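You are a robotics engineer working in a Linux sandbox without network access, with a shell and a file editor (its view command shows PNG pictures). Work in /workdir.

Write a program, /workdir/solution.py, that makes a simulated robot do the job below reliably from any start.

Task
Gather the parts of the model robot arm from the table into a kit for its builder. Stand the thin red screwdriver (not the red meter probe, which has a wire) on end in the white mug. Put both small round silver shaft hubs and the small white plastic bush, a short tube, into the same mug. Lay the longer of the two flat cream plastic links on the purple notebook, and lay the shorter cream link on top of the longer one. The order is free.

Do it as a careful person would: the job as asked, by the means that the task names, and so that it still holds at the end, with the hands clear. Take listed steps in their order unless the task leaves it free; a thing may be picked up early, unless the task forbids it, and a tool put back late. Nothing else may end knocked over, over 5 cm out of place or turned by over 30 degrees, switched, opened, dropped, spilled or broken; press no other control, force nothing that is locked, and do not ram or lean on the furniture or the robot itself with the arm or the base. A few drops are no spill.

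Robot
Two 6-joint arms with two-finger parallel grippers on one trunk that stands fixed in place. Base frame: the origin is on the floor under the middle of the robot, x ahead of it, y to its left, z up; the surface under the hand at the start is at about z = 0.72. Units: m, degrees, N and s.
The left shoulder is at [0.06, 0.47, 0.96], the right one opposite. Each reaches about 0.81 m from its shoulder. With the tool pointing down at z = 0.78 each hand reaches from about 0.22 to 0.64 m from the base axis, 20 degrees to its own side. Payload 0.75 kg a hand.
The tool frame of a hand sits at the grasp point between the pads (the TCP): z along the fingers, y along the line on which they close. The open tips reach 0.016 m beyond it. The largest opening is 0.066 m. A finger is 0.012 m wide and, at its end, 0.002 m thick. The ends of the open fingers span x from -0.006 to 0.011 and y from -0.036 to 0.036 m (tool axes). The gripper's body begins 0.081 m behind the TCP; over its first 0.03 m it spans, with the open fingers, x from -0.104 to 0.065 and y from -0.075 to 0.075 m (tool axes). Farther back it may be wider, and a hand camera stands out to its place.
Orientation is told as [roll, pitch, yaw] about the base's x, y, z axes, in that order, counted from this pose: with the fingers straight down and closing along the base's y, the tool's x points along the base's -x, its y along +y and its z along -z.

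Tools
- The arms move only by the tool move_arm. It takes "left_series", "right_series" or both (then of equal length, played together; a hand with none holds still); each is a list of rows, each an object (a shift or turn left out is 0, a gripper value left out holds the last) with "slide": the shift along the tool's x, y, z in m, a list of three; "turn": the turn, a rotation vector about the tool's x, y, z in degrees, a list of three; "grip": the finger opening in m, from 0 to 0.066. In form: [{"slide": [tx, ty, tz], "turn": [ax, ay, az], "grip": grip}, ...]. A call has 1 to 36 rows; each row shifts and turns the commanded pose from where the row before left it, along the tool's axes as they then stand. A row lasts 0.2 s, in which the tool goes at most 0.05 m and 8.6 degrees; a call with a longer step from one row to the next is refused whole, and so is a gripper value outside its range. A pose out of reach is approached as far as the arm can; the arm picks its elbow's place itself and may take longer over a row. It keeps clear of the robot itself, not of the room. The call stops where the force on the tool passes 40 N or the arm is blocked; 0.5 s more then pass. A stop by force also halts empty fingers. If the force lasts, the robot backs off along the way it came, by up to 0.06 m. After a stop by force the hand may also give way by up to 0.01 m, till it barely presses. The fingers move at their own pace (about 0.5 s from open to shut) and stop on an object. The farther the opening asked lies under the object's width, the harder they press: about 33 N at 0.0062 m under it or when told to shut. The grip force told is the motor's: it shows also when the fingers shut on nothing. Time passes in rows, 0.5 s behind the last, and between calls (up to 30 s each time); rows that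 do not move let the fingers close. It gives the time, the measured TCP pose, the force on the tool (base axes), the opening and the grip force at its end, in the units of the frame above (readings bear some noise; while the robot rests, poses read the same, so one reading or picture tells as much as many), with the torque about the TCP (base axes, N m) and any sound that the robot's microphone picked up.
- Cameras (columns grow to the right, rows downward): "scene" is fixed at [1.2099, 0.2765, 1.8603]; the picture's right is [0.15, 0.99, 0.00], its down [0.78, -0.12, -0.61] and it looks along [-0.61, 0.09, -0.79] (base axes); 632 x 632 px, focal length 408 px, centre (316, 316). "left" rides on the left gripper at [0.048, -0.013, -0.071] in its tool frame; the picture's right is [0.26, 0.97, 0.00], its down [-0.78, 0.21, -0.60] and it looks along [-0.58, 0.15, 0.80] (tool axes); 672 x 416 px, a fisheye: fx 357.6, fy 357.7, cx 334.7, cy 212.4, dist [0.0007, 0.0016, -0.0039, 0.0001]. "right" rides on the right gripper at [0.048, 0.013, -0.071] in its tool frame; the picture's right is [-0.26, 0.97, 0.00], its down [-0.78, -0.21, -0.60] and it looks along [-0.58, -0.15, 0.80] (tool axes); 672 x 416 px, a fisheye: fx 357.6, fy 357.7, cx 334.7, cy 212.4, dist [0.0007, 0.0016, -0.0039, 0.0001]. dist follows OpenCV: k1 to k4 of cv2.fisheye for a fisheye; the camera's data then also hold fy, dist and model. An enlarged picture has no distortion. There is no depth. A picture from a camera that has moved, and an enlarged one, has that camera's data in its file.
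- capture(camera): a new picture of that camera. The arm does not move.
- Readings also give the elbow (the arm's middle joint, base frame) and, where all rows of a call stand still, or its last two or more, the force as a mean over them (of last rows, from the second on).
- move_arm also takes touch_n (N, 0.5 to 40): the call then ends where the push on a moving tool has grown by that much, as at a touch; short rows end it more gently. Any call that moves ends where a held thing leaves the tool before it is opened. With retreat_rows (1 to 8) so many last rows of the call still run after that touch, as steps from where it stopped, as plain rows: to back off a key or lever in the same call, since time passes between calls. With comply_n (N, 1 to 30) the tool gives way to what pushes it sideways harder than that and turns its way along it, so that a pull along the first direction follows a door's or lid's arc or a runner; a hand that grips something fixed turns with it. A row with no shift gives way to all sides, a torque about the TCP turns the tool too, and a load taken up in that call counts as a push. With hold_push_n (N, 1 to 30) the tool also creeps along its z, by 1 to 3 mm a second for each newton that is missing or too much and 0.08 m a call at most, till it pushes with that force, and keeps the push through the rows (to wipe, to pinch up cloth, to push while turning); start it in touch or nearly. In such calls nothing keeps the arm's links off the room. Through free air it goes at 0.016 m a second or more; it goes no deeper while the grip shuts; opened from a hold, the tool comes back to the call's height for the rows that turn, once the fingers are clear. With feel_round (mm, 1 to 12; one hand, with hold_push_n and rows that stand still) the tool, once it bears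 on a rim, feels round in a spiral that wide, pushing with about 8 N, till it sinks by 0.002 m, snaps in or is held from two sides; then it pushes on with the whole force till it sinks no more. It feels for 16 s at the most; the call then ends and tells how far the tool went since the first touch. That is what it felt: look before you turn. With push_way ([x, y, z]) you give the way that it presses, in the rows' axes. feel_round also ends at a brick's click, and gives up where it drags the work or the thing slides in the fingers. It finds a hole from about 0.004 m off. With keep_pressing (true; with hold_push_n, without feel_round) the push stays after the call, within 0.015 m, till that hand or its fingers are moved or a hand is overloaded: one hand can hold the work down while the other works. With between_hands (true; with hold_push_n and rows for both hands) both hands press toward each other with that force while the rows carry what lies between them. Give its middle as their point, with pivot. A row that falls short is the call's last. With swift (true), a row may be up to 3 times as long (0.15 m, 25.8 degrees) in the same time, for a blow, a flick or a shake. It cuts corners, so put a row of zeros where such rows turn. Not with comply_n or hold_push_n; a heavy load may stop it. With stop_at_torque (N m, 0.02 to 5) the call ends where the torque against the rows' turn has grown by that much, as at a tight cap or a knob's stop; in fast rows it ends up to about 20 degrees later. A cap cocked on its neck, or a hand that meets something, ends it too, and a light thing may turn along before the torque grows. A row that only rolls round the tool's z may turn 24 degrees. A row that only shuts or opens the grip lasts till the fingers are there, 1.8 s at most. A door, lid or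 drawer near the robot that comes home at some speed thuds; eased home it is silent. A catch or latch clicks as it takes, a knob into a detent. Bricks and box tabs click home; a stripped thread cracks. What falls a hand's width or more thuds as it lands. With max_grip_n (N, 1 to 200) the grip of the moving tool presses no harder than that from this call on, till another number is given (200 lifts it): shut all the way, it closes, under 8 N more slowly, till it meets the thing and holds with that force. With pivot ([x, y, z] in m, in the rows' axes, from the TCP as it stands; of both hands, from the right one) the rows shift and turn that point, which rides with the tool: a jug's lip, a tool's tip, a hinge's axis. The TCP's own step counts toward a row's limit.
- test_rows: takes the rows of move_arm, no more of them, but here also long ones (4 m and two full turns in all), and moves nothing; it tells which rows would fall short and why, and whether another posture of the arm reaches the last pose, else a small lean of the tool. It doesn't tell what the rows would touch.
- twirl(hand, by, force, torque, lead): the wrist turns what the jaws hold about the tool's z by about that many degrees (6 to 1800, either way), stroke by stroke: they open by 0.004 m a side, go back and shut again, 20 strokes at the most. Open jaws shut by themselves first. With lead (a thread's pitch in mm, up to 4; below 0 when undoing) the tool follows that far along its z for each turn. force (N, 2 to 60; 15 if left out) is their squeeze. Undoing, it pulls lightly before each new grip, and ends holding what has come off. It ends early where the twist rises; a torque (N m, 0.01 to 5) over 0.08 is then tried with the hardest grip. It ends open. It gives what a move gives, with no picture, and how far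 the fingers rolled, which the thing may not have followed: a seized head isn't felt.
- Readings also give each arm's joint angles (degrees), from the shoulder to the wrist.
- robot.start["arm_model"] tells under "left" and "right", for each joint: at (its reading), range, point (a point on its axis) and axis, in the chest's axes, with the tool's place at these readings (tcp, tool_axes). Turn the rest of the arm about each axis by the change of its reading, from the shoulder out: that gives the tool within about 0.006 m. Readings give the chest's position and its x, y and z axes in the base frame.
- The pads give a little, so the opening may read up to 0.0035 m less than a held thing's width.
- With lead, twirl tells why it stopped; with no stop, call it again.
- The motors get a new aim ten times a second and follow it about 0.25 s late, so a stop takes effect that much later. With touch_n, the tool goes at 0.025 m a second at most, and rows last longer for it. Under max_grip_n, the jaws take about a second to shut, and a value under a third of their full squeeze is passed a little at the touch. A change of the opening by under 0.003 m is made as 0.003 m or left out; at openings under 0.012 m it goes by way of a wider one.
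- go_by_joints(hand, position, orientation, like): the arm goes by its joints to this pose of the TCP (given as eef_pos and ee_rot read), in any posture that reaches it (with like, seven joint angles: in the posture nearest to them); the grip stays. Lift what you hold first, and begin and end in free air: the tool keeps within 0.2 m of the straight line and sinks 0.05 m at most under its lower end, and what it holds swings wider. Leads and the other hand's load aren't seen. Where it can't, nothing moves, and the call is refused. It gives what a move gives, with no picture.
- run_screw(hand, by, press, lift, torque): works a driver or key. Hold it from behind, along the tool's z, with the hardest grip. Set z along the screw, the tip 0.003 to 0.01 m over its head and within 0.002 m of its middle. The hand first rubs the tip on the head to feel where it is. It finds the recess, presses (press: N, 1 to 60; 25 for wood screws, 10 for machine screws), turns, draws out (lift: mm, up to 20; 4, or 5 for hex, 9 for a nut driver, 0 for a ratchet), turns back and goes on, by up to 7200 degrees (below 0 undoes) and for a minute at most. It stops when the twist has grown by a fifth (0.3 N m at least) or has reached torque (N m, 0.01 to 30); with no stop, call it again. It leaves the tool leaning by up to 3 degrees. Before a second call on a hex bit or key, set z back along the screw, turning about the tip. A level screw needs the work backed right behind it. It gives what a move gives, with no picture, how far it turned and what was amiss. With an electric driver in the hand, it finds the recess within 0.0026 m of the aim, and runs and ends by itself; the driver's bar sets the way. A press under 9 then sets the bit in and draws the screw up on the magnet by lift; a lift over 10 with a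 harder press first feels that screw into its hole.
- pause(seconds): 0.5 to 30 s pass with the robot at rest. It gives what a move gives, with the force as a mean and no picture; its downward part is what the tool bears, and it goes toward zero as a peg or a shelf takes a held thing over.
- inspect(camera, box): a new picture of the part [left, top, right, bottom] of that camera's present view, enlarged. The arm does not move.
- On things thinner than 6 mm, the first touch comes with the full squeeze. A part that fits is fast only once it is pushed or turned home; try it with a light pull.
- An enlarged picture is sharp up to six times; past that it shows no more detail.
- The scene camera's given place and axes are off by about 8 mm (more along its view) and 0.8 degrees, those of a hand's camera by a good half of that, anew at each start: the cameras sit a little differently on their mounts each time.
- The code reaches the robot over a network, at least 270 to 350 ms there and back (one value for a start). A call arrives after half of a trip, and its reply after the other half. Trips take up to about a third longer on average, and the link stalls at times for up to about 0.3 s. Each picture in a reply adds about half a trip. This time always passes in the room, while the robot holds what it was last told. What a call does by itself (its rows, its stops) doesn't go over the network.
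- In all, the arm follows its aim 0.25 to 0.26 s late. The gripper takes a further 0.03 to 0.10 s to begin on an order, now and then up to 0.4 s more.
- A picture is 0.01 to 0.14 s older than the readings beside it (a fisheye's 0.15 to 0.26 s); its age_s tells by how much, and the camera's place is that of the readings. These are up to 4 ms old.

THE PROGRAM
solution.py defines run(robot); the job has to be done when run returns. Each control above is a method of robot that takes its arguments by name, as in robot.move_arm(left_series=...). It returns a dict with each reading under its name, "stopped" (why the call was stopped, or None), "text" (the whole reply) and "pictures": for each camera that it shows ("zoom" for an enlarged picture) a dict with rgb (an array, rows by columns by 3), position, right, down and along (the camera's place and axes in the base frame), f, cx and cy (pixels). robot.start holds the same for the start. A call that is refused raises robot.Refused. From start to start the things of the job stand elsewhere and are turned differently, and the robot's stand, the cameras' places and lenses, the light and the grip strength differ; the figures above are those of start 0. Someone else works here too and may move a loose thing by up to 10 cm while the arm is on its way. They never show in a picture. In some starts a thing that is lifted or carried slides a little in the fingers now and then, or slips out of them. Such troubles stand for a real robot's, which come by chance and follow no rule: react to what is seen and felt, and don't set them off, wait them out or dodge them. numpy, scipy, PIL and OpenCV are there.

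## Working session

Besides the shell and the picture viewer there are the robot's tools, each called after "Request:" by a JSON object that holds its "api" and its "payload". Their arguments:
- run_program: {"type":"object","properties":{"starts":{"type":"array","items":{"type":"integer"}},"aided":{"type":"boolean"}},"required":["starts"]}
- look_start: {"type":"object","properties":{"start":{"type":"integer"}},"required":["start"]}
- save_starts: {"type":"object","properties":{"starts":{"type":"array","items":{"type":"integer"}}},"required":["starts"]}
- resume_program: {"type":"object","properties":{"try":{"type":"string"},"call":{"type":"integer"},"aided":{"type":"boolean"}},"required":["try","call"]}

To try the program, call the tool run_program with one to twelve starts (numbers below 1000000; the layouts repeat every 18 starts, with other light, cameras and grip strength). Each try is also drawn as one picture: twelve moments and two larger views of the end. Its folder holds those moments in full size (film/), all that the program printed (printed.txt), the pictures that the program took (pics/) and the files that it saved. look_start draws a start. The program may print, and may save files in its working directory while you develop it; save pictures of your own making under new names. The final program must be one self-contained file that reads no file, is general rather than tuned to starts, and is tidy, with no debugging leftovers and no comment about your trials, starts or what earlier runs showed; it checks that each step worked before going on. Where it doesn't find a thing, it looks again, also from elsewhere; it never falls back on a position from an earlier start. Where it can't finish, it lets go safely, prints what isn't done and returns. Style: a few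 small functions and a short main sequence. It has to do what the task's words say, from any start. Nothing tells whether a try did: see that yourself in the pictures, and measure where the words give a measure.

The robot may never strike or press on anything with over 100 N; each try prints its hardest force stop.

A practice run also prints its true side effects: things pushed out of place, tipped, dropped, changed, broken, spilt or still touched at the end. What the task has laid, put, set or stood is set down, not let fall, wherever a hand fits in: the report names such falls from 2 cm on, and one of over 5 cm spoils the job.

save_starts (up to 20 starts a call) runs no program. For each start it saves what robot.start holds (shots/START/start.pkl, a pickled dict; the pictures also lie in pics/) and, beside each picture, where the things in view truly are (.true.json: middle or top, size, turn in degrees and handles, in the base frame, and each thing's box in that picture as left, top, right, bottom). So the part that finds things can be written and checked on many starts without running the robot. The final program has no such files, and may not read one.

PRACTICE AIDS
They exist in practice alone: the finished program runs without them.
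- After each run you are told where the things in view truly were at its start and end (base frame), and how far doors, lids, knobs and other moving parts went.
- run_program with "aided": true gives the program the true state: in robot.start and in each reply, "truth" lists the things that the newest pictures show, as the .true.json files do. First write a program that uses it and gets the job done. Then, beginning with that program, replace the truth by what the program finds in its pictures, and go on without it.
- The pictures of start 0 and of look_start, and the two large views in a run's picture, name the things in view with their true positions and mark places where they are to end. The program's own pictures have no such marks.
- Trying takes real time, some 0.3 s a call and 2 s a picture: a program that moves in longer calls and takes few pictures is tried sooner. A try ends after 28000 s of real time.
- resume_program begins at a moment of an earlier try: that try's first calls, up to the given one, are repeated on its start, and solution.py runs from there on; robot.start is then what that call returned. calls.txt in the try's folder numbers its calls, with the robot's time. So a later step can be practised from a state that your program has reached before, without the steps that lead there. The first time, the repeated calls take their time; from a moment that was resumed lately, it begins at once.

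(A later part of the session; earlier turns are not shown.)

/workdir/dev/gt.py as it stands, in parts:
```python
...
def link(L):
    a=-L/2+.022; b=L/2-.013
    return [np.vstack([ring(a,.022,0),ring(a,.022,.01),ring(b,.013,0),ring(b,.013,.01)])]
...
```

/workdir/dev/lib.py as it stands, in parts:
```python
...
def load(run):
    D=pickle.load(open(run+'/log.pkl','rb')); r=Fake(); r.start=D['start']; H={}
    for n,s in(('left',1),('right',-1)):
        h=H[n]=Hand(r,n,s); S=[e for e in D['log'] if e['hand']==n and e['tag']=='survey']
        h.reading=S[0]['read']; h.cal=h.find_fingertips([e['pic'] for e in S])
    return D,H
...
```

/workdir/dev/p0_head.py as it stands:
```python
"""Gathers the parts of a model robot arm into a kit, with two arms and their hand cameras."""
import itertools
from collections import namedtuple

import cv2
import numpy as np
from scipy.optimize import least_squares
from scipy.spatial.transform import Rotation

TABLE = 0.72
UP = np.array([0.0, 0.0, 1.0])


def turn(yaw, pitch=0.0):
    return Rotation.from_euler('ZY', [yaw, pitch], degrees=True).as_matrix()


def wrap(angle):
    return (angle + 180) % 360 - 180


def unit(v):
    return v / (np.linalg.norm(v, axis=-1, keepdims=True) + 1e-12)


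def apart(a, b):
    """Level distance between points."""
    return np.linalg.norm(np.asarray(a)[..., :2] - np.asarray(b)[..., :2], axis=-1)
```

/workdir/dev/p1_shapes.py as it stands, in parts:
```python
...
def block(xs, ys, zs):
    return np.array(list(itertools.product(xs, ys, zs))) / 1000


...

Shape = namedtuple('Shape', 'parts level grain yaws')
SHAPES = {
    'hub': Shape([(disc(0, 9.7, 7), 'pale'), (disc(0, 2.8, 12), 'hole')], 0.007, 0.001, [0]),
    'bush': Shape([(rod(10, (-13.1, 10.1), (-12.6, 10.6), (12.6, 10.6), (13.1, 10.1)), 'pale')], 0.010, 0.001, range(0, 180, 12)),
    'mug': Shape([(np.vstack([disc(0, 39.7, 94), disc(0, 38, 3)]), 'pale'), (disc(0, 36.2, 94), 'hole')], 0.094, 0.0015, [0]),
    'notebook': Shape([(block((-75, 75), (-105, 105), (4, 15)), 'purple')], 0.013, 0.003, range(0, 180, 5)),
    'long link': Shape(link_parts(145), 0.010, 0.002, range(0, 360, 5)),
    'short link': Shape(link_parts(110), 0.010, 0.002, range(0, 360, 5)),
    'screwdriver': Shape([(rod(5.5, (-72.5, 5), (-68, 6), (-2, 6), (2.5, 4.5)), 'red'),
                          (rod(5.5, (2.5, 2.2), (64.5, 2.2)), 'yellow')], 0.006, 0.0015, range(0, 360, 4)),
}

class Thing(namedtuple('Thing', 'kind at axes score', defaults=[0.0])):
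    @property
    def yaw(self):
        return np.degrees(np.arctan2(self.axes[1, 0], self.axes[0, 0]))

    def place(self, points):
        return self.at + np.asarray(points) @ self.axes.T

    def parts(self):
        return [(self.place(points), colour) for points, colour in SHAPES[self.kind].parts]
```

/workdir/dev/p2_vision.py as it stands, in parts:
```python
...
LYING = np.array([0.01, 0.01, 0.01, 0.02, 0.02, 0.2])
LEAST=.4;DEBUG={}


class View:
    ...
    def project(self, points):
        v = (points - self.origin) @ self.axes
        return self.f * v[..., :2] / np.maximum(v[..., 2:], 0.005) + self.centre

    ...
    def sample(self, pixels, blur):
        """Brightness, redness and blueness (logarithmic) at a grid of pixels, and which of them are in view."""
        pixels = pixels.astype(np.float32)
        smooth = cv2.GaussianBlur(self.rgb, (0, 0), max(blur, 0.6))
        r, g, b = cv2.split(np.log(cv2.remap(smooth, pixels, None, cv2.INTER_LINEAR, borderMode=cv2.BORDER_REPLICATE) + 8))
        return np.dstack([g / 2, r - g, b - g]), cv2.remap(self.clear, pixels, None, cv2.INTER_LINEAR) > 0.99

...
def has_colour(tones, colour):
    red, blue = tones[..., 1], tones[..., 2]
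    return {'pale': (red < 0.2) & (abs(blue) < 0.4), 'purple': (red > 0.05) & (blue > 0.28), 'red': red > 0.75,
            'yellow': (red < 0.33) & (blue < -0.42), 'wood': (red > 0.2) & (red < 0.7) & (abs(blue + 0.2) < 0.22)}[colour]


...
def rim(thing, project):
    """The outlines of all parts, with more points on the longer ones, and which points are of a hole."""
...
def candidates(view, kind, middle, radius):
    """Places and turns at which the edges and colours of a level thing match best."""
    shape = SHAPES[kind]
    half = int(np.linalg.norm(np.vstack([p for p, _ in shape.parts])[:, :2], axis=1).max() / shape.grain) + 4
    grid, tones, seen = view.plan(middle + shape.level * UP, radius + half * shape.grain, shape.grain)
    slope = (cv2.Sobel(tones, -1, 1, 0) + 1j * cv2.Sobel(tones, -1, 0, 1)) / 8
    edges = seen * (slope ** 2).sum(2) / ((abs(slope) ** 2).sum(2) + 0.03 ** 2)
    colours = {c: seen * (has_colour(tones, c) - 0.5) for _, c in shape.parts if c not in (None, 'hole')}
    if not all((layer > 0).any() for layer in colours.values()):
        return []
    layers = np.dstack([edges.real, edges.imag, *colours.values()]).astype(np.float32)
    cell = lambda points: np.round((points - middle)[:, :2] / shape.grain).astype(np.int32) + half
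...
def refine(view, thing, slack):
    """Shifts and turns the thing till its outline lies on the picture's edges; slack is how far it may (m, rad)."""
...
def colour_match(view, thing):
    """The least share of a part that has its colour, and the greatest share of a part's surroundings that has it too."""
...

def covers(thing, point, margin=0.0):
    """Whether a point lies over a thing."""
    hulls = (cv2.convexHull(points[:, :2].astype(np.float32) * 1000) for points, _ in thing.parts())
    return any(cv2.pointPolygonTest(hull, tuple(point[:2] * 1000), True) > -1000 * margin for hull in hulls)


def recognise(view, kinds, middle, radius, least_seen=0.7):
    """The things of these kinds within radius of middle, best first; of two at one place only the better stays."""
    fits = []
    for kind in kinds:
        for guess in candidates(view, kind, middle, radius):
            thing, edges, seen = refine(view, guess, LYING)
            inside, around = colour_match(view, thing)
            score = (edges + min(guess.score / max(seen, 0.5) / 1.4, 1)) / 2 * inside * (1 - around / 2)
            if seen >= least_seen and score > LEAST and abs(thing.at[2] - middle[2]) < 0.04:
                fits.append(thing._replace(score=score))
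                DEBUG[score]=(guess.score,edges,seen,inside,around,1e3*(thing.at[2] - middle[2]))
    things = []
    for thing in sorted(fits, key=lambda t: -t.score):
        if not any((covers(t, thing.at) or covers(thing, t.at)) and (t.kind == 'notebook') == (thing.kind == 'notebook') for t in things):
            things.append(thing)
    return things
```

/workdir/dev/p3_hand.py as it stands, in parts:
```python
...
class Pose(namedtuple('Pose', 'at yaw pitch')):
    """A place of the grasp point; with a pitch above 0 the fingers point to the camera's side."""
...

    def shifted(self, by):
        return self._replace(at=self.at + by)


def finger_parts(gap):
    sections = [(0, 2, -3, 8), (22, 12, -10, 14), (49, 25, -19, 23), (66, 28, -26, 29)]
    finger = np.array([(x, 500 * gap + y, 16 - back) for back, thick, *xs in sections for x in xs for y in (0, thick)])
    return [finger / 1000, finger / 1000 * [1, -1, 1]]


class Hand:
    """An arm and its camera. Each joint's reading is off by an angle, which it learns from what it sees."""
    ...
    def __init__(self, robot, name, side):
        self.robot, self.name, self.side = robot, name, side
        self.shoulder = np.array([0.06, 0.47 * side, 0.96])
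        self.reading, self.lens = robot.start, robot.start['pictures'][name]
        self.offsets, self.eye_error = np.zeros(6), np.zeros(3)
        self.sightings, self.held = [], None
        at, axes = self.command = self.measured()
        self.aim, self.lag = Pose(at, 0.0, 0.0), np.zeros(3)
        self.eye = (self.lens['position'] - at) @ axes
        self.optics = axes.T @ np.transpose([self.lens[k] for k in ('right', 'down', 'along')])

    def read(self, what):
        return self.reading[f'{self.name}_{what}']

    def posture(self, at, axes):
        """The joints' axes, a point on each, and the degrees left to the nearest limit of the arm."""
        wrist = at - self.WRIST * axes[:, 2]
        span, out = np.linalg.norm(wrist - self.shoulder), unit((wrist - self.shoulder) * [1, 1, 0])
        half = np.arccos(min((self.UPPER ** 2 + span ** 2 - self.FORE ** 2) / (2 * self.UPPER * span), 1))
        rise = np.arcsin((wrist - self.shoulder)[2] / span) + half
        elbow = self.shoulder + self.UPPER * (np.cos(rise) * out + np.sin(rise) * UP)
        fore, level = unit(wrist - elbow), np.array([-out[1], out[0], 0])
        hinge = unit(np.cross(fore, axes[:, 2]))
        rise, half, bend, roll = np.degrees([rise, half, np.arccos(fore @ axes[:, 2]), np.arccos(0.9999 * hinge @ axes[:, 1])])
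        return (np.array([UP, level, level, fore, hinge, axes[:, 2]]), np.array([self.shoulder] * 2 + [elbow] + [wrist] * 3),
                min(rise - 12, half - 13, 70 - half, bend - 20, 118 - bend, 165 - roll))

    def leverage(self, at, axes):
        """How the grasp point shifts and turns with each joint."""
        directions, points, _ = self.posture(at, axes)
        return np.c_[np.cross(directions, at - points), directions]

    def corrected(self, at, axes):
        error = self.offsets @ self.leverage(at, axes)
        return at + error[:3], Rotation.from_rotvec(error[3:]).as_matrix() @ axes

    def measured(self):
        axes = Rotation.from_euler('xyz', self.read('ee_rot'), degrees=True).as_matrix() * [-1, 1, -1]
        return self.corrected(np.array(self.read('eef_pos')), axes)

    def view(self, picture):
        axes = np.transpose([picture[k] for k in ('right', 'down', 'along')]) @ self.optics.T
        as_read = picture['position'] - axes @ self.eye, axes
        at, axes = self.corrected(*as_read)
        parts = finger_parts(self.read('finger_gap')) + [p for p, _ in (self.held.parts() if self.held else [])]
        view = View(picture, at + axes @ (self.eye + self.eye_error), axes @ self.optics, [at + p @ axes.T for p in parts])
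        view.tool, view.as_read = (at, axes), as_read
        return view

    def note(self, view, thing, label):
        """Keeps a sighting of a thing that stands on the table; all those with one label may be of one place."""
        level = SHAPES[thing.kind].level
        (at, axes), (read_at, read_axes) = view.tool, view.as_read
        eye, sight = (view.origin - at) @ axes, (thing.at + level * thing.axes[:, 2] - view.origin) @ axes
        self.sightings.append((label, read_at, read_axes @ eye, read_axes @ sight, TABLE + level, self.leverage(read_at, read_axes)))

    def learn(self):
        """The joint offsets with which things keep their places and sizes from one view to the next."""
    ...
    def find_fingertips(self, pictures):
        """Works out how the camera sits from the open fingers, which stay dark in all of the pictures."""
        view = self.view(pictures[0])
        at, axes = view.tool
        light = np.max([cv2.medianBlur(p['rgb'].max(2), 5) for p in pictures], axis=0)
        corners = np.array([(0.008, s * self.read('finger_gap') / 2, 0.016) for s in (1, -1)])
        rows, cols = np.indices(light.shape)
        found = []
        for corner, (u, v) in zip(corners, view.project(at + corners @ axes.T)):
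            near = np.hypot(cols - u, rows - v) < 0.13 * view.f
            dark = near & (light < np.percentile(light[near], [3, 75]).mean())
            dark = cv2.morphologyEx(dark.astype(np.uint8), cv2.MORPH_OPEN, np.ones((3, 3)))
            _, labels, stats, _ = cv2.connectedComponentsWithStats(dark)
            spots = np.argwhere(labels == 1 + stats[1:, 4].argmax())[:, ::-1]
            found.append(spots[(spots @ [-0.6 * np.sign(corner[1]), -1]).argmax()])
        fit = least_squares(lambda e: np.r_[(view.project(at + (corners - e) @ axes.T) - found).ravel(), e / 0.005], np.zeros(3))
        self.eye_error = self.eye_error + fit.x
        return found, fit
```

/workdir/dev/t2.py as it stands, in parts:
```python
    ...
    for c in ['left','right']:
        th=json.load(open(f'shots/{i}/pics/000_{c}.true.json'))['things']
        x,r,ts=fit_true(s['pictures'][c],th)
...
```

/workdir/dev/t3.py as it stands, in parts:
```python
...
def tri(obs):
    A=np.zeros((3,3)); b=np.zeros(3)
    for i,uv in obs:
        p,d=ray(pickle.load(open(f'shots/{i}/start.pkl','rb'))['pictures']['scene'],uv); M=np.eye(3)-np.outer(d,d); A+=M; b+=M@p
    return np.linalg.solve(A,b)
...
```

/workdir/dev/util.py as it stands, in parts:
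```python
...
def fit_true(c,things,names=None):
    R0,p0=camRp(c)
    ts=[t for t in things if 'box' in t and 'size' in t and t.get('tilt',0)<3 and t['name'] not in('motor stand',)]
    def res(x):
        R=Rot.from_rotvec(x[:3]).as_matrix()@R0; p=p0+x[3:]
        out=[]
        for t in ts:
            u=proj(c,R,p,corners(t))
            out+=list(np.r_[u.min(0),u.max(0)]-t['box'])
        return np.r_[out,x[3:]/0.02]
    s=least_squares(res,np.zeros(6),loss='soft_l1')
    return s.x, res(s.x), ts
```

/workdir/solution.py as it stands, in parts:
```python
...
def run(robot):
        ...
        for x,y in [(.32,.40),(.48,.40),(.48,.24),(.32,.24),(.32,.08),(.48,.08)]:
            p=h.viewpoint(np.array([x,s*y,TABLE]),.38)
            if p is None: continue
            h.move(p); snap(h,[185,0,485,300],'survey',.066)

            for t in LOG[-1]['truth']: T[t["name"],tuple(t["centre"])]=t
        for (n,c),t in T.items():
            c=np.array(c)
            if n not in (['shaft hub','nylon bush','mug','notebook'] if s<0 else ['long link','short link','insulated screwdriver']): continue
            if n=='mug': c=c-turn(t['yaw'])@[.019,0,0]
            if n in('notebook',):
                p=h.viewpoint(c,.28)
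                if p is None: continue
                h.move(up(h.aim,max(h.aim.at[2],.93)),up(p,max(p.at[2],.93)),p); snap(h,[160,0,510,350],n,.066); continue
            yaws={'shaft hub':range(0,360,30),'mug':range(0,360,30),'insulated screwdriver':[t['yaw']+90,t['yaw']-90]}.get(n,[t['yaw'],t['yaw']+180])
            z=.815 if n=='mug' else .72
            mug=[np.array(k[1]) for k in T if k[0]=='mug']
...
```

```bash
cd /workdir; python - <<'E'
s=open('dev/p1_shapes.py').read()
s=s.replace("'parts level grain yaws')","'parts level grain yaws corner')")
s=s.replace("0.001, [0]),\n    'bush'","0.001, [0], 0.01),\n    'bush'").replace("range(0, 180, 12))","range(0, 180, 12), 0)").replace("0.0015, [0])","0.0015, [0], 0.04)").replace("range(0, 180, 5))","range(0, 180, 5), 0)").replace("range(0, 360, 5))","range(0, 360, 5), 0.02)").replace("range(0, 360, 4))","range(0, 360, 4), 0)")
s=s.replace("}\n\n\nclass Thing","}\nSIZES = {kind: abs(np.vstack([points for points, _ in shape.parts])).max(0) for kind, shape in SHAPES.items()}\n\n\nclass Thing")
s+='''    def distance(self, points):
        """How far points are from the upright block, with round corners, that the thing fills."""
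        corner, local = SHAPES[self.kind].corner, (points - self.at) @ self.axes
        beside = abs(local[..., :2]) - SIZES[self.kind][:2] + corner
        beside = np.linalg.norm(np.maximum(beside, 0), axis=-1) + np.minimum(beside.max(-1), 0) - corner
        return np.maximum(beside, local[..., 2] - SIZES[self.kind][2])

    def covers(self, point, margin=0.0):
        return self.distance(np.r_[point[:2], self.at[2] - 1]) < margin

'''
s=s.replace("parts]\n\n    def distance","parts]\n\n    def distance").replace("local = SHAPES[self.kind].corner, (points - self.at) @ self.axes","local = SHAPES[self.kind].corner, (points - self.at) @ turn(self.yaw)")
open('dev/p1_shapes.py','w').write(s)

s=open('dev/p0_head.py').read()
s=s.replace("""    return Rotation.from_euler('ZY', [yaw, pitch], degrees=True).as_matrix()
""","""    (c, cp), (s, sp) = np.cos(np.radians([yaw, pitch])), np.sin(np.radians([yaw, pitch]))
    return np.array([[c * cp, -s, c * sp], [s * cp, c, s * sp], [-sp, 0, cp]])
""").replace("from collections import namedtuple","from collections import Counter, namedtuple")
open('dev/p0_head.py','w').write(s)

s=open('dev/p2_vision.py').read()
a=s.index('def covers')
s=s[:a]+'''def recognise(view, kinds, middle, radius):
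    """The things of these kinds within radius of middle, best first; of two at one place only the better stays."""
    fits, things = [], []
    for kind in kinds:
        for guess in candidates(view, kind, middle, radius):
            thing, edges, seen = refine(view, guess, LYING)
            inside, around = colour_match(view, thing)
            score = (edges + min(guess.score / max(seen, 0.5) / 1.4, 1)) / 2 * inside * (1 - around / 2)
            if seen > (0.45 if kind == 'notebook' else 0.6) and edges > 0.55 and score > 0.68 and abs(thing.at[2] - middle[2]) < 0.045:
                fits.append(thing._replace(score=score * min(seen + 0.2, 1)))
    for thing in sorted(fits, key=lambda t: -t.score):
        rivals = [t for t in things if (t.kind == 'notebook') == (thing.kind == 'notebook')]
        if not any(t.covers(thing.at) or thing.covers(t.at) for t in rivals):
            things.append(thing)
    return things


def confirm(view, thing):
    """The thing as it is seen where it is expected; itself where the picture tells nothing; None if it has gone."""
    fits = [refine(view, guess, LYING) for guess in [thing] + candidates(view, thing.kind, thing.at, 0.012)[:1]]
    fit, edges, seen = max(fits, key=lambda f: f[1])
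    DBG('confirm', thing.kind, 'e%.2f s%.2f' % (edges, seen), np.round(colour_match(view, fit), 2), np.round((fit.at - thing.at) * 1e3, 1))
    if edges > 0.65 and seen > 0.4 and colour_match(view, fit)[0] > 0.75 and abs(fit.at[2] - thing.at[2]) < 0.012:
        return fit._replace(score=edges)
    return thing if colour_match(view, thing)[0] > 0.85 else None

'''
s=s.replace("LEAST=.4;DEBUG={}\n","")
s=s.replace("half = int(np.linalg.norm(np.vstack([p for p, _ in shape.parts])[:, :2], axis=1).max() / shape.grain) + 4","half = int(np.hypot(*SIZES[kind][:2]) / shape.grain) + 3")
open('dev/p2_vision.py','w').write(s)

s=open('dev/p3_hand.py').read()
s=s.replace("""        self.aim, self.lag = Pose(at, 0.0, 0.0), np.zeros(3)
""","""        self.aim, self.lag = Pose(at, 0.0, 0.0), np.zeros(6)
""")
s=s.replace("""        \"\"\"The joints' axes, a point on each, and the degrees left to the nearest limit of the arm.\"\"\"""","""        \"\"\"The joints' axes, a point on each, the degrees left to the nearest limit, and the hand's unwound yaw.\"\"\"""")
s=s.replace("""        rise, half, bend, roll = np.degrees([rise, half, np.arccos(fore @ axes[:, 2]), np.arccos(0.9999 * hinge @ axes[:, 1])])
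""","""        rise, half, bend, roll, bearing = np.degrees([
            rise, half, np.arccos(fore @ axes[:, 2]), np.arctan2(-hinge @ axes[:, 0], hinge @ axes[:, 1]), np.arctan2(out[1], out[0])])
""").replace("118 - bend, 165 - roll))","118 - bend, 165 - abs(roll)), bearing + roll)").replace("directions, points, _ = self.posture(at, axes)","directions, points = self.posture(at, axes)[:2]")
s=s.replace("""    def corrected(self, at, axes):
        error = self.offsets @ self.leverage(at, axes)
        return at + error[:3], Rotation.from_rotvec(error[3:]).as_matrix() @ axes

    def measured(self):
        axes = Rotation.from_euler('xyz', self.read('ee_rot'), degrees=True).as_matrix() * [-1, 1, -1]
        return self.corrected(np.array(self.read('eef_pos')), axes)
""","""    def margin(self, pose):
        return self.posture(pose.at, pose.axes)[2]

    def corrected(self, at, axes):
        return displaced(at, axes, self.offsets @ self.leverage(at, axes))

    def as_read(self):
        return np.array(self.read('eef_pos')), Rotation.from_euler('xyz', self.read('ee_rot'), degrees=True).as_matrix() * [-1, 1, -1]

    def measured(self):
        return self.corrected(*self.as_read())

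    def route(self, *poses):
        \"\"\"Close steps from the present aim through the poses, drawn in where the arm would be too short.\"\"\"
        steps, start = [], self.aim
        for goal in poses:
            unwound = self.posture(goal.at, goal.axes)[3]
            goal = goal._replace(yaw=unwound + wrap(goal.yaw - unwound))
            count = int(max(np.linalg.norm(goal.at - start.at) / 0.04, np.hypot(goal.yaw - start.yaw, goal.pitch - start.pitch) / 7.5)) + 1
            for k in np.arange(1, count) / count:
                step = Pose(*(a + k * (b - a) for a, b in zip(start, goal)))
                inward = unit((self.shoulder - step.at) * [1, 1, 0]) * np.sign(apart(step.at, self.shoulder) - 0.4)
                nearer = (step.shifted(d * inward) for d in np.arange(0, 0.15, 0.005))
                steps.append(next((s for s in nearer if self.margin(s) > -3), step))
            steps.append(start := goal)
        return steps

    def rows_to(self, pose):
        near = displaced(pose.at, pose.axes, -self.offsets @ self.leverage(pose.at, pose.axes))
        at, axes = displaced(pose.at, pose.axes, -self.offsets @ self.leverage(*near) - self.lag)
        was_at, was_axes = self.command
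        spin = Rotation.from_matrix(was_axes.T @ axes).as_rotvec()
        count = int(max(np.linalg.norm(at - was_at) / 0.049, np.degrees(np.linalg.norm(spin)) / 8.4)) + 1
        self.command = at, axes
        return [{'slide': Rotation.from_rotvec(-spin * k / count).apply((at - was_at) @ was_axes / count).tolist(),
                 'turn': np.degrees(spin / count).tolist()} for k in range(count)]

    def play(self, rows, **options):
        self.reading = self.robot.move_arm(**{f'{self.name}_series': rows}, **options)
        return not self.reading['stopped']

    def move(self, *poses, **options):
        \"\"\"Goes through the poses; False if it was stopped or fell short, and then the aim is where the hand is.\"\"\"
        steps = self.route(*poses)
        rows, self.aim = [row for step in steps for row in self.rows_to(step)], steps[-1]
        if all(self.play(rows[i:i + 36], **options) for i in range(0, len(rows), 36)) and np.linalg.norm(self.miss()[:3]) < 0.04:
            return True
        DBG('STOP', self.name, self.reading['stopped'], np.round(self.miss() * 1e3, 1))
        self.command, self.lag = self.as_read(), np.zeros(6)
        here = Pose.of(*self.measured())
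        unwound = self.posture(here.at, here.axes)[3]
        self.aim = here._replace(yaw=unwound + wrap(here.yaw - unwound))
        return False

    def miss(self):
        at, axes = self.measured()
        return np.r_[at - self.aim.at, Rotation.from_matrix(axes @ self.aim.axes.T).as_rotvec()]

    def allow_for_lag(self):
        \"\"\"After a way down: the joints' friction will hold the hand off its aim alike on the rest of the way.\"\"\"
        self.lag = self.lag + self.miss()

    def grip(self, opening):
        self.play([{'grip': opening}, {}])
        return self.read('finger_gap')

    def viewpoint(self, point, distance, lean):
        \"\"\"A pose from which the point is seen past the fingers, along a line that leans so much from upright.\"\"\"
        aside = self.held is not None and 'link' in self.held.kind
        sight = unit(np.array([-0.2, 0.5 * self.side, 0.85] if aside else [-0.36 if self.held is None else -0.25, 0.1 * self.side, 0.92]))
        poses = []
        for yaw, pitch in itertools.product(range(-180, 180, 15), range(-20, 31, 5)):
            axes = Pose(point, yaw, pitch).axes
            pose = Pose(point - axes @ (distance * sight + self.eye), yaw, pitch)
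            poses.append((apart(axes @ sight, lean) + abs(wrap(yaw - self.aim.yaw)) / 1200, pose))
        return next((pose for _, pose in sorted(poses, key=lambda p: p[0]) if pose.at[0] > 0.24 and self.margin(pose) > 0), None)

    def picture(self, point, half):
        \"\"\"An enlarged picture of the square of so many pixels round a point.\"\"\"
        at, axes = self.measured()
        sight = unit(((point - at) @ axes - self.eye - self.eye_error) @ self.optics)
        middle = self.lens['f'] * np.arccos(sight[2]) * unit(sight[:2]) + [self.lens['cx'], self.lens['cy']]
        middle = np.clip(middle, half, np.array(self.lens['rgb'].shape[1::-1]) - half)
        return self.enlarged([int(v) for v in (*(middle - half), *(middle + half))])

    def enlarged(self, box):
        reply = self.robot.inspect(camera=self.name, box=box)
        RECORD(self, reply)
        return reply['pictures']['zoom']
""")
s=s.replace("""    def shifted(self, by):
        return self._replace(at=self.at + by)
""","""    @staticmethod
    def of(at, axes):
        yaw = np.degrees(np.arctan2(-axes[0, 1], axes[1, 1]))
        fingers = axes[:, 2] @ turn(yaw)
        return Pose(at, yaw, np.degrees(np.arctan2(-fingers[0], -fingers[2])))

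    def shifted(self, by):
        return self._replace(at=self.at + by)

    def raised(self, height):
        return self.shifted(max(height - self.at[2], 0) * UP)


def displaced(at, axes, by):
    return at + by[:3], Rotation.from_rotvec(by[3:]).as_matrix() @ axes
""")
s=s.replace("        return found, fit\n","")
open('dev/p3_hand.py','w').write(s)
E
cat > dev/p4_plan.py <<'E'

# ---- Choosing grasps ----

Grip = namedtuple('Grip', 'along turns tips width opening')
GRIPS = {
    'hub': Grip([0], range(0, 360, 30), 0.002, 0.02, 0.04),
    'bush': Grip([0], [0, 180], 0.006, 0.021, 0.04),
    'long link': Grip([-0.012, -0.027, 0.003], [0, 180], 0.002, 0.038, 0.06),
    'short link': Grip([-0.009, -0.024, 0.006], [0, 180], 0.002, 0.038, 0.06),
    'screwdriver': Grip([-0.03, -0.055], [0, 180], 0.001, 0.012, 0.034),
}
PAD = np.array([0.002, 0, 0.011])
BODY = np.vstack([block((-20, 20), range(-75, 76, 30), [-81]), block((-60, -105), (-45, 0, 45), [-96]), block([-115], (-45, 0, 45), [-118]),
                  block([54], (-30, 0, 30), [-68]), block([65], (-30, 0, 30), (-79, -110))])
ROBOT_FRONT, ROBOT_TOP = 0.19, 0.86
YAWS = range(0, 360, 15)


def in_hand(thing, at, axes):
    """The thing in the tool's frame."""
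    return thing._replace(at=(thing.at - at) @ axes, axes=axes.T @ thing.axes)


def pose_for(held, at, axes):
    """Where the tool has to be for the held thing to be at this place."""
    pose = Pose.of(at, axes @ held.axes.T)
    return pose.shifted(-pose.axes @ held.at)


def holds(kind):
    """The ways to hold a thing that lies flat, each with a cost for being slanted or off its middle."""
    grip = GRIPS[kind]
    for along, yaw, pitch in itertools.product(grip.along, grip.turns, range(-40, 41, 10)):
        axes = Pose(0, yaw, pitch).axes
        lowest = (np.vstack(finger_parts(0)) @ axes[2]).min()
        at = np.r_[[along, 0] - axes[:2] @ PAD, grip.tips - lowest]
        yield ((pitch - 5) / 30) ** 2 + (along != grip.along[0]), in_hand(Thing(kind, np.zeros(3), np.eye(3)), at, axes)


def clearance(pose, points, things):
    """The least room between these points of the hand and the things or the robot."""
    points = pose.at + points @ pose.axes.T
    room = [np.maximum(points[:, 0] - ROBOT_FRONT - 0.015, points[:, 2] - ROBOT_TOP)]
    for thing in things:
        if apart(thing.at, pose.at) < 0.35:
            room.append(thing.distance(points))
            if thing.kind == 'mug':
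                room.append(np.maximum(np.maximum(apart(points, thing.at) - 0.077, points[:, 2] - TABLE - 0.085), 0.004))
    return np.min(room)


def strain(hand, pose, opening, things):
    """A cost that grows as a pose nears the arm's limits or other things."""
    margin = min(hand.margin(pose), hand.margin(pose.shifted(0.05 * UP)))
    if margin < -3:
        return np.inf
    room = clearance(pose, np.vstack([BODY, *finger_parts(opening)]), things)
    return (max(6 - margin, 0) / 3) ** 2 + (max(0.012 - room, 0) / 0.005) ** 2


def best_placing(hand, held, placings, things):
    opening = GRIPS[held.kind].width + 0.01
    options = [(cost + strain(hand, pose, opening, things) + abs(wrap(pose.yaw - hand.aim.yaw)) / 500, pose) for cost, pose in placings(held)]
    return min(options, key=lambda option: option[0], default=(np.inf, None))


def picking(hand, held, thing, things):
    return strain(hand, pose_for(held, thing.at, thing.axes), GRIPS[thing.kind].opening, things)


def plan_direct(hand, thing, placings, things, beside_goal):
    """The cost and the hold with which this hand best takes the thing to its goal."""
    best = np.inf, None
    for cost, held in sorted(((c + picking(hand, h, thing, things), h) for c, h in holds(thing.kind)), key=lambda o: o[0]):
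        if cost < best[0]:
            best = min(best, (cost + best_placing(hand, held, placings, beside_goal)[0], held), key=lambda o: o[0])
    return best


def plan_relay(giver, taker, thing, spots, placings, things, beside_goal):
    """The cost, the hold and the spot at which one hand best lays the thing down for the other."""
    gives = [(cost + picking(giver, held, thing, things), held) for cost, held in holds(thing.kind)]
    takes = [(cost + best_placing(taker, held, placings, beside_goal)[0], held) for cost, held in holds(thing.kind)]
    gives, takes = (sorted((o for o in options if o[0] < np.inf), key=lambda o: o[0])[:14] for options in (gives, takes))
    best = np.inf, None, None
    for spot in spots if gives and takes else []:
        onward = min(cost + picking(taker, held, spot, things) for cost, held in takes) + spot.score
        if onward + gives[0][0] < best[0]:
            best = min([best] + [(onward + cost + picking(giver, held, spot, things), held, spot) for cost, held in gives], key=lambda o: o[0])
    return best


def lying(at, yaws):
    """Placings that lay the held thing flat; yaws are (cost, yaw) pairs, and at gives the place for a yaw."""
    return lambda held: [(cost, pose_for(held, at(yaw), turn(yaw))) for cost, yaw in yaws]


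def into_mug(mug):
    """The fingers as deep in the mug as they fit."""
    at = mug.at + (0.095 - MUG_DEPTH + 0.016) * UP
    return lambda held: [(0, Pose(at + turn(yaw) @ [PAD[0], 0, 0], yaw, 0)) for yaw in range(0, 360, 30)]


def upright_in(mug, aside=0.0):
    """The screwdriver's tip on the mug's bottom and its handle leaning close to the rim."""
    def placings(held):
        if (held.axes.T @ -held.at)[0] > -0.045:
            return []
        ways = [(mug.at + turn(yaw) @ [-0.007, aside, 0.009], turn(yaw, 78)) for yaw in YAWS]
        poses = [pose_for(held, tip - axes @ [0.0725, 0, 0.0055], axes) for tip, axes in ways]
        return [((pose.pitch / 40) ** 4, pose) for pose in poses if abs(pose.pitch) < 56]
    return placings


def on_notebook(notebook):
    at = notebook.at + SIZES['notebook'][2] * UP
    return lying(lambda yaw: at, [(0.3 * np.cos(np.radians(yaw)) ** 2, notebook.yaw + yaw) for yaw in YAWS])


def on_link(link):
    """The short link balanced on the long one's boss, if it can be then along the long one."""
    boss = link.place([-0.0475, 0, 0.017])
    return lying(lambda yaw: boss + turn(yaw) @ [0.009, 0, 0], [(abs(wrap(yaw)) / 60, link.yaw + yaw) for yaw in YAWS])

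MUG_DEPTH=0.040
E
cat > dev/p5_job.py <<'E'

# ---- Looking round and doing the job ----

SURVEY = [(0.32, 0.40), (0.48, 0.40), (0.48, 0.24), (0.32, 0.24), (0.32, 0.08), (0.48, 0.08)]
FARTHER = [(0.40, -0.04), (0.40, 0.16), (0.40, 0.32), (0.36, 0.54), (0.52, 0.54), (0.60, 0.36), (0.58, 0.18)]
LEANS = [(0.08, 0), (0.02, 0.3), (0.02, -0.3)]
GRID = np.dstack([*np.meshgrid(np.arange(0.2, 0.6, 0.005), np.arange(-0.3, 0.3, 0.005), indexing='ij'), np.full((80, 120), TABLE)])


class Bench:
    """The two hands and what they know of the table."""

    def __init__(self, robot):
        self.hands = [Hand(robot, 'right', -1), Hand(robot, 'left', 1)]
        self.things, self.handled = [], Counter()
        self.bare = np.zeros(GRID.shape[:2], bool)
        self.busy = self.hands[1]

    def known(self, kind):
        return max((t for t in self.things if t.kind == kind), key=lambda t: t.score, default=None)

    def besides(self, *kinds):
        return [t for t in self.things if t.kind not in kinds]

    def forget(self, thing):
        self.things = [t for t in self.things if t.kind != thing.kind or t.kind == 'hub' and apart(t.at, thing.at) > 0.025]

    def remember(self, hand, view, thing):
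        """Sets a sighting down on what it lies on, keeps it and returns it."""
        notebook = self.known('notebook')
        floor = TABLE
        if notebook and thing.kind not in ('notebook', 'mug') and notebook.covers(thing.at):
            floor += SIZES['notebook'][2]
        if 'link' in thing.kind and thing.at[2] - floor > 0.003 + 0.015 * np.linalg.norm(thing.at - view.origin):
            floor = thing.at[2]
        if floor == TABLE:
            hand.note(view, thing, f'{thing.kind} {self.handled[thing.kind]}')
        level = SHAPES[thing.kind].level
        ray = thing.at + level * thing.axes[:, 2] - view.origin
        thing = thing._replace(at=view.origin + ray * (floor + level - view.origin[2]) / ray[2] - level * UP, axes=turn(thing.yaw))
        self.forget(thing)
        self.things.append(thing)
        self.bare |= thing.distance(GRID) < 0.015
        return thing

    def use(self, hand):
        if self.busy is not hand:
            self.park(self.busy)
            self.busy = hand

    def park(self, hand):
        self.travel(hand, Pose(np.array([0.3, 0.42 * hand.side, 1.03]), 0, 0))

    def travel(self, hand, goal):
        """Goes to the goal over the things on the way, and no higher than needed."""
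        points = np.vstack([BODY, *finger_parts(hand.read('finger_gap')), *(p for p, _ in (hand.held.parts() if hand.held else []))])
        for height in np.arange(TABLE + 0.08, 1.03, 0.02):
            way = hand.aim.raised(height), goal.raised(max(height, goal.at[2] + 0.03 * (goal.at[2] < 0.95)))
            steps = hand.route(*way)[len(hand.route(way[0])) - 1:]
            if all(clearance(s, points, self.things) > 0.03 and s.at[2] + (points @ s.axes[2]).min() > TABLE + 0.05 for s in steps):
                break
        return hand.move(*way, goal)

    def take_picture(self, hand, point, distance, lean):
        pose = hand.viewpoint(point, distance, lean)
        if pose is None:
            return None
        self.use(hand)
        self.travel(hand, pose)
        if hand.held is None:
            return hand.enlarged([185, 0, 485, 300]) if distance > 0.3 else hand.picture(point, 150)
        return hand.picture(point, 190)

    def study(self, hand, picture, kinds, height=TABLE):
        """Keeps and returns the things of these kinds that a picture shows outside the mug."""
        view = hand.view(picture)
        ray = view.ray(np.array(view.clear.shape) / 2)
        middle = view.origin + ray * (height - view.origin[2]) / min(ray[2], -0.3)
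        tones, seen = view.sample(view.project(GRID), 2)
        self.bare |= seen & has_colour(tones, 'wood')
        found = []
        for thing in sorted(recognise(view, kinds, middle, 0.55 * np.linalg.norm(middle - view.origin)), key=lambda t: t.kind in GRIPS):
            mug = self.known('mug')
            if thing.kind == 'mug' or mug is None or not mug.covers(thing.at):
                found.append(self.remember(hand, view, thing))
        return found

    def survey(self):
        for hand in self.hands:
            pictures = [self.take_picture(hand, np.array([x, hand.side * y, TABLE]), 0.38, LEANS[0]) for x, y in SURVEY]
            pictures = [picture for picture in pictures if picture]
            hand.find_fingertips(pictures)
            before = list(self.things), self.bare.copy()
            for _ in range(2):
                self.things, self.bare, hand.sightings = list(before[0]), before[1].copy(), []
                for picture in pictures:
                    self.study(hand, picture, SHAPES)
                hand.learn()
            DBG(hand.name, 'eye', np.round(hand.eye_error * 1e3, 1), 'offsets', np.round(np.degrees(hand.offsets), 1))

    def look_for(self, hand, kind, point, distance, leans=LEANS[:1]):
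        """The thing of this kind nearest to the point, as the hand sees it now."""
        kinds = {kind} | ({'long link', 'short link'} if 'link' in kind else {'hub', 'bush'} if kind == 'bush' else set())
        for lean in leans:
            picture = self.take_picture(hand, point, distance, lean)
            found = [t for t in self.study(hand, picture, kinds, min(point[2], TABLE + 0.03) if kind != 'mug' else TABLE) if t.kind == kind] if picture else []
            if found:
                hand.learn()
                return min(found, key=lambda t: apart(t.at, point))
        return None

    def search(self, kind, hands, near=None):
        """Looks round the place where a thing was last, and then all over the table."""
        spots = [(hand, np.array([x, hand.side * y, TABLE])) for hand in hands for x, y in SURVEY + FARTHER]
        spots.sort(key=lambda s: (s[0] is not hands[0], 0 if near is None else apart(s[1], near)))
        if near is not None:
            spots.insert(0, (hands[0], np.r_[near[:2], TABLE]))
        for lean, (hand, point) in itertools.product(LEANS, spots):
            DBG('search', kind, hand.name, point[:2])
            if thing := self.look_for(hand, kind, point, 0.38, [lean]):
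                return thing
        return None

    def nearest_first(self, point):
        return sorted(self.hands, key=lambda hand: apart(hand.shoulder, point))

    def find(self, kind):
        return self.known(kind) or self.search(kind, self.hands[::-1] if kind in ('screwdriver', 'long link', 'short link') else self.hands)

    def look_again(self, hand, thing):
        """The thing as this hand sees it now, or None, when it has then been searched for."""
        distance = {'notebook': 0.36, 'mug': 0.28}.get(thing.kind, 0.25)
        self.forget(thing)
        seen = self.look_for(hand, thing.kind, thing.at + SHAPES[thing.kind].level * UP, distance)
        return seen or self.search(thing.kind, [hand] if hand.held else [hand] + [h for h in self.hands if h is not hand], thing.at)

    def free_spots(self, thing):
        """Places between the arms where the thing can lie on the bare table, clear of all else."""
        others = [t for t in self.things if t is not thing]
        free = cv2.distanceTransform(cv2.morphologyEx(self.bare.astype(np.uint8), cv2.MORPH_CLOSE, np.ones((3, 3))), cv2.DIST_L2, 3) * 0.005
        free = np.min([free] + [t.distance(GRID) for t in others], axis=0)
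        spine = np.outer(np.linspace(-1, 1, 7), [max(SIZES[thing.kind][0] - SIZES[thing.kind][1], 0), 0, 0])
        spots = []
        for x, y, yaw in itertools.product(np.arange(0.28, 0.47, 0.02), np.arange(-0.12, 0.13, 0.03), range(0, 360, 30)):
            spot = Thing(thing.kind, np.array([x, y, TABLE]), turn(yaw))
            cells = np.round((spot.place(spine) - GRID[0, 0])[:, :2] / 0.005).astype(int)
            room = free[tuple(cells.T)].min() - SIZES[thing.kind][1]
            if room > 0.004:
                spots.append(spot._replace(score=(max(0.03 - room, 0) / 0.012) ** 2))
        return sorted(spots, key=lambda s: s.score + 5 * abs(s.at[1]))[:150]

    def plan(self, thing, placings, supports):
        """The hand, its hold, and the spot to lay the thing on first if no hand can take it all the way."""
        others = [t for t in self.things if t is not thing]
        beside_goal = [t for t in others if t.kind not in supports]
        plans = [(*plan_direct(hand, thing, placings, others, beside_goal), None, hand) for hand in self.hands]
        if min(plan[0] for plan in plans) > 6:
            giver, taker = self.nearest_first(thing.at)
            cost, held, spot = plan_relay(giver, taker, thing, self.free_spots(thing), placings, others, beside_goal)
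            plans.append((cost + 2, held, spot, giver))
        cost, held, spot, hand = min(plans, key=lambda plan: plan[0])
        DBG('plan', thing.kind, np.round(thing.at, 3), round(thing.yaw), [round(p[0], 1) for p in plans], hand.name, spot and (np.round(spot.at, 2), round(spot.yaw)))
        return (hand, held, spot) if cost < np.inf else None

    def check_from_above(self, hand, pose, thing):
        """Hovers at a pose and returns the thing as it is seen from there, or None if it has gone."""
        if not self.travel(hand, pose):
            return None
        hand.allow_for_lag()
        small = thing.kind in ('hub', 'bush')
        view = hand.view(hand.picture(thing.at + SHAPES[thing.kind].level * UP, 110 if small else 200))
        seen = confirm(view, thing)
        if seen is not None and seen is not thing:
            seen = self.remember(hand, view, seen)
        return seen

    def pick(self, hand, thing, held):
        grip = GRIPS[thing.kind]
        hand.grip(grip.opening)
        thing = self.check_from_above(hand, pose_for(held, thing.at, thing.axes).shifted(0.04 * UP), thing)
        if thing is None:
            return False
        pose = pose_for(held, thing.at, thing.axes)
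        hand.move(pose.shifted(0.02 * UP))
        hand.allow_for_lag()
        hand.move(pose, touch_n=8)
        at, axes = hand.measured()
        DBG('pick', thing.kind, 'yaw %.0f pitch %.0f' % (pose.yaw, pose.pitch), 'miss', np.round((at - pose.at) @ turn(pose.yaw) * 1e3, 1), np.round(np.degrees(hand.miss()[3:]), 1))
        self.handled[thing.kind] += 1
        if at[2] - pose.at[2] < 0.004 and abs(hand.grip(0) - grip.width) < 0.007:
            hand.held = held._replace(at=in_hand(thing, at, axes).at * [1, 0, 1])
            self.forget(thing)
        else:
            hand.grip(grip.opening)
        hand.move(hand.aim.shifted(0.05 * UP))
        DBG('gap', hand.read('finger_gap'))
        return self.still_holds(hand)

    def still_holds(self, hand):
        if hand.held and hand.read('finger_gap') < GRIPS[hand.held.kind].width / 2:
            DBG('LOST', hand.held.kind)
            at, axes = hand.measured()
            self.things.append(Thing(hand.held.kind, np.r_[at[:2], TABLE], np.eye(3), 0.0))
            hand.held = None
            hand.grip(0.066)
        return hand.held is not None

    def let_go(self, hand, back):
        held, (at, axes) = hand.held, hand.measured()
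        hand.grip(GRIPS[held.kind].width + (0.0045 if held.kind in ('hub', 'bush') else 0.016))
        hand.held = None
        hand.move(hand.aim.shifted(back))
        hand.grip(0.066)
        thing = Thing(held.kind, at + axes @ held.at, axes @ held.axes)
        return thing._replace(axes=turn(thing.yaw))

    def lower_onto(self, hand, target, placings_on, hover):
        """Brings the held thing over its goal, checks that the target is still there, and lowers it."""
        for _ in range(4):
            others = self.besides(target.kind, 'notebook') if target else self.things
            pose = best_placing(hand, hand.held, placings_on(target), others)[1]
            seen = self.check_from_above(hand, pose.shifted(hover * UP), target) if target else self.travel(hand, pose.shifted(hover * UP))
            if not self.still_holds(hand):
                return None
            if target is None or seen and apart(seen.at, target.at) < 0.012:
                pose = best_placing(hand, hand.held, placings_on(target and seen), others)[1]
                hand.move(pose.shifted((hover - 0.02) * UP))
                hand.allow_for_lag()
                hand.move(pose.shifted(-0.002 * UP), touch_n=5)
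                DBG('place', hand.held.kind, 'yaw %.0f pitch %.0f' % (pose.yaw, pose.pitch), 'miss', np.round((hand.measured()[0] - pose.at) * 1e3, 1), hand.read('finger_gap'))
                return pose if self.still_holds(hand) else None
            target = seen or self.look_again(hand, target)
        return None

    def bring(self, kind, target_kind, placings_on):
        """One try at taking a thing to its goal, or to a spot for the other hand; True if it was let go at its goal."""
        thing, target = self.find(kind), self.find(target_kind)
        plan = thing and target and self.plan(thing, placings_on(target), {target_kind, 'notebook'})
        thing = plan and self.look_again(plan[0], thing)
        plan = thing and self.plan(thing, placings_on(target), {target_kind, 'notebook'})
        if not plan or plan[0] is not self.busy:
            return False
        hand, held, spot = plan
        if not self.pick(hand, thing, held):
            return False
        if spot:
            target, placings_on = None, lambda _: lying(lambda yaw: spot.at, [(0, spot.yaw)])
        hover = 0.04 if target_kind != 'mug' or spot else 0.12 if kind == 'screwdriver' else 0.08
        if self.lower_onto(hand, target, placings_on, hover) is None:
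            return False
        thing = self.let_go(hand, 0.07 * UP if kind != 'screwdriver' or spot else -0.07 * hand.aim.axes[:, 2])
        if spot or target_kind != 'mug':
            self.things.append(thing)
        return not spot


def run(robot):
    bench = Bench(robot)
    bench.survey()
    for kind, target, placings in [('hub', 'mug', into_mug), ('hub', 'mug', into_mug), ('bush', 'mug', into_mug),
                                   ('long link', 'notebook', on_notebook), ('short link', 'long link', on_link), ('screwdriver', 'mug', upright_in)]:
        if not any(bench.bring(kind, target, placings) for _ in range(5)):
            print('Not done:', kind)
        if kind == 'long link':
            bench.look_again(bench.busy, bench.known(kind))
    bench.look_for(bench.busy, 'mug', bench.known('mug').at + .1 * UP, .3)
    bench.look_for(bench.busy, 'short link', bench.known('short link').at, .25)
    bench.park(bench.busy)
E
cat > dev/debug.py <<'E'

import pickle
LOG=[]; LINES=[]
def DBG(*a): LINES.append('[%d] '%len(LOG)+' '.join(map(str,a)))
def RECORD(hand,reply):
    p=dict(reply['pictures']['zoom']); p['rgb']=cv2.imencode('.jpg',p['rgb'],[1,96])[1]
    LOG.append(dict(hand=hand.name,pic=p,truth=reply.get('truth'),read={k:v for k,v in hand.reading.items() if k not in('pictures','text','truth')},offsets=hand.offsets.copy(),eye=hand.eye_error.copy(),held=hand.held and tuple(hand.held),aim=tuple(hand.aim)))
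_run=run
def run(robot):
    try: _run(robot)
    except Exception:
        import traceback; DBG(traceback.format_exc()); print(traceback.format_exc()[-600:])
    open('dbg.txt','w').write('\n'.join(LINES)+'\n')
    st=dict(robot.start); pickle.dump(dict(log=LOG,start=st),open('log2.pkl','wb'))
E
cat > dev/build.sh <<'E'
cd /workdir; cat dev/p[0-5]_*.py dev/debug.py > solution.py; python -m py_compile solution.py && python -c "import solution"; wc -l solution.py
E
sh dev/build.sh
```

```text
884 solution.py
```

```bash
cd /workdir; cat > dev/ev9.py <<'E'
import sys,json,time,pickle; sys.path.insert(0,'/workdir')
from solution import *
import solution as S
KIND={'shaft hub':'hub','nylon bush':'bush','mug':'mug','notebook':'notebook','long link':'long link','short link':'short link','insulated screwdriver':'screwdriver'}
class Fake: pass
def layout(i):
    T={};stand=None
    for c in ['scene','left','right']:
        for t in json.load(open(f'shots/{i}/pics/000_{c}.true.json'))['things']:
            if t['name']=='motor stand': stand=np.array(t['centre'])
            if t['name'] in KIND:
                k=KIND[t['name']]; c_=np.r_[t['centre'][:2],TABLE]; yaw=t['yaw']+(90 if k=='screwdriver' else 0)
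                if k=='mug': c_=c_-turn(yaw)@[.019,0,0]
                T[k,tuple(t['centre'])]=Thing(k,c_,turn(yaw),1)
    return list(T.values()),stand
for i in map(int,sys.argv[1:]):
    r=Fake(); r.start=pickle.load(open(f'shots/{i}/start.pkl','rb')); b=Bench(r); b.things,stand=layout(i)
    if stand is None: stand=np.array([.797,.854,0])
    b.bare=(GRID[...,0]>stand[0]-.797+.265)&(apart(GRID,stand[:2]+[-.227,-.744])>.045)
    line=f'{i}:'; t0=time.time()
    for kind,tk,pl in [('hub', 'mug', into_mug), ('hub', 'mug', into_mug), ('bush', 'mug', into_mug),('long link', 'notebook', on_notebook), ('short link', 'long link', on_link), ('screwdriver', 'mug', upright_in)]:
        for step in range(3):
            t,tg=b.known(kind),b.known(tk)
            if not t or not tg: line+=f' {kind}?'; break
            p=b.plan(t,pl(tg),{tk,'notebook'}); cost=S.LINES[-1].split('] ')[2].split('[')[-1].replace('np.float64','').replace('(','').replace(')','')
            if not p: line+=f' {kind} NONE'; break
            hand,held,spot=p; b.forget(t); g=pose_for(held,t.at,t.axes)
            line+=f' | {kind[:3]} {hand.name[0]}{g.pitch:.0f} {min(map(float,cost.split(","))):.1f}'
            if spot: b.things.append(spot); line+=f'>({spot.at[0]:.2f},{spot.at[1]:.2f},{spot.yaw:.0f})'; continue
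            pose=best_placing(hand,held,pl(tg),b.besides(tk,'notebook'))[1]
            if tk!='mug':
                n=Thing(kind,pose.at+pose.axes@held.at,pose.axes@held.axes); b.things.append(n); line+=f' y{wrap(n.yaw-tg.yaw):.0f}'
            break
    print(line,'%.0fs'%(time.time()-t0))
E
python dev/ev9.py 0 1 2 3 4 5 6 7 8 >/tmp/a 2>&1 & python dev/ev9.py 9 10 11 12 13 14 15 16 17 > /tmp/b 2>&1; wait; cat /tmp/a /tmp/b
```

```text
0: | hub r-0 0.0 | hub r10 0.0 | bus r-0 0.0 | lon l30 1.0 y120 | sho l20 0.5 y0 | scr l10 5.2>(0.32,0.00,90) | scr r40 3.2 1s
1: | hub r-0 0.0 | hub r-0 0.0 | bus r-0 0.0 | lon r20 0.7 y105 | sho l-0 3.1>(0.34,0.00,-60) | sho r30 1.0 y0 | scr l-0 5.3>(0.32,0.00,90) | scr r40 3.2 1s
2: | hub r-0 0.0 | hub r-0 0.0 | bus r-0 0.0 | lon r-40 5.7 y75 | sho l-0 2.3>(0.38,0.03,90) | sho r10 0.2 y0 | scr l-0 5.2>(0.36,0.03,90) | scr r40 3.2 2s
3: | hub r-0 0.0 | hub r-0 0.0 | bus r10 2.6 | lon l-0 2.2>(0.32,0.00,90) | lon r-0 0.2 y-105 | sho r40 5.8 y30 | scr l10 14.3>(0.36,0.06,90) | scr r40 3.2 2s
4: | hub r-0 0.0 | hub r-0 0.0 | bus r-0 0.0 | lon l40 2.8 y105 | sho l30 0.9 y0 | scr l-0 5.2>(0.36,0.06,90) | scr r40 3.2 1s
5: | hub r10 0.0 | hub r-0 0.0 | bus r-0 0.0 | lon l40 1.8 y60 | sho l20 0.9 y0 | scr l-0 5.2>(0.32,0.00,90) | scr r40 3.2 1s
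6: | hub r-0 0.0 | hub r-0 0.0 | bus r40 2.1 | lon r30 0.9 y-60 | sho l-0 2.2>(0.32,0.03,90) | sho r-0 0.1 y0 | scr l-0 5.3>(0.32,0.00,90) | scr r40 3.2 2s
7: | hub r20 0.2 | hub r-0 0.4 | bus r10 0.1 | lon l30 4.4 y-165 | sho l30 0.9 y0 | scr l-0 5.2>(0.44,0.09,30) | scr r40 3.2 1s
8: | hub r-0 0.0 | hub r-0 0.0 | bus r-0 0.0 | lon l-40 3.2 y120 | sho l30 1.2 y-15 | scr l-0 5.3>(0.32,0.00,90) | scr r40 3.3 1s
9: | hub r-0 0.0 | hub r-0 0.0 | bus r-0 0.0 | lon l40 1.8 y-120 | sho l20 0.6 y0 | scr l-0 5.3>(0.32,0.00,90) | scr r40 3.3 1s
10: | hub r-0 0.0 | hub r-0 0.0 | bus r-0 0.0 | lon l30 1.0 y-60 | sho l20 0.5 y0 | scr l-0 5.2>(0.36,0.03,90) | scr r40 3.2 1s
11: | hub r-0 0.0 | hub r-0 0.0 | bus r-0 0.0 | lon r-20 1.4 y90 | sho l30 4.2 y-45 | scr l-0 5.3>(0.32,0.00,90) | scr r40 3.3 1s
12: | hub r20 0.2 | hub r-0 0.0 | bus r-0 0.0 | lon l30 1.7 y-165 | sho l40 4.6 y-150 | scr l10 5.2>(0.30,-0.03,90) | scr r40 3.2 1s
13: | hub r20 0.3 | hub r20 0.2 | bus r10 0.0 | lon l10 0.2 y-75 | sho l10 0.2 y0 | scr l-0 5.3>(0.28,0.00,120) | scr r40 3.2 1s
14: | hub r20 0.2 | hub r20 0.2 | bus r-0 0.0 | lon l40 3.7 y150 | sho l-30 1.4 y0 | scr l-0 5.2>(0.44,0.09,30) | scr r40 3.2 1s
15: | hub r-0 0.0 | hub r10 0.0 | bus r-0 0.0 | lon l40 3.4 y30 | sho l40 1.8 y-15 | scr l-0 5.2>(0.36,0.06,90) | scr r40 3.2 1s
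16: | hub r-0 0.0 | hub r-0 0.0 | bus r-0 0.0 | lon l30 1.1 y-120 | sho l-30 2.9 y-15 | scr l-0 5.3>(0.32,0.00,90) | scr r40 3.2 1s
17: | hub r30 0.7 | hub r-0 0.0 | bus r-0 0.0 | lon r-30 1.5 y75 | sho l-0 2.2>(0.32,0.00,90) | sho r-0 0.2 y0 | scr l10 5.2>(0.32,0.00,90) | scr r40 3.2 2s
```

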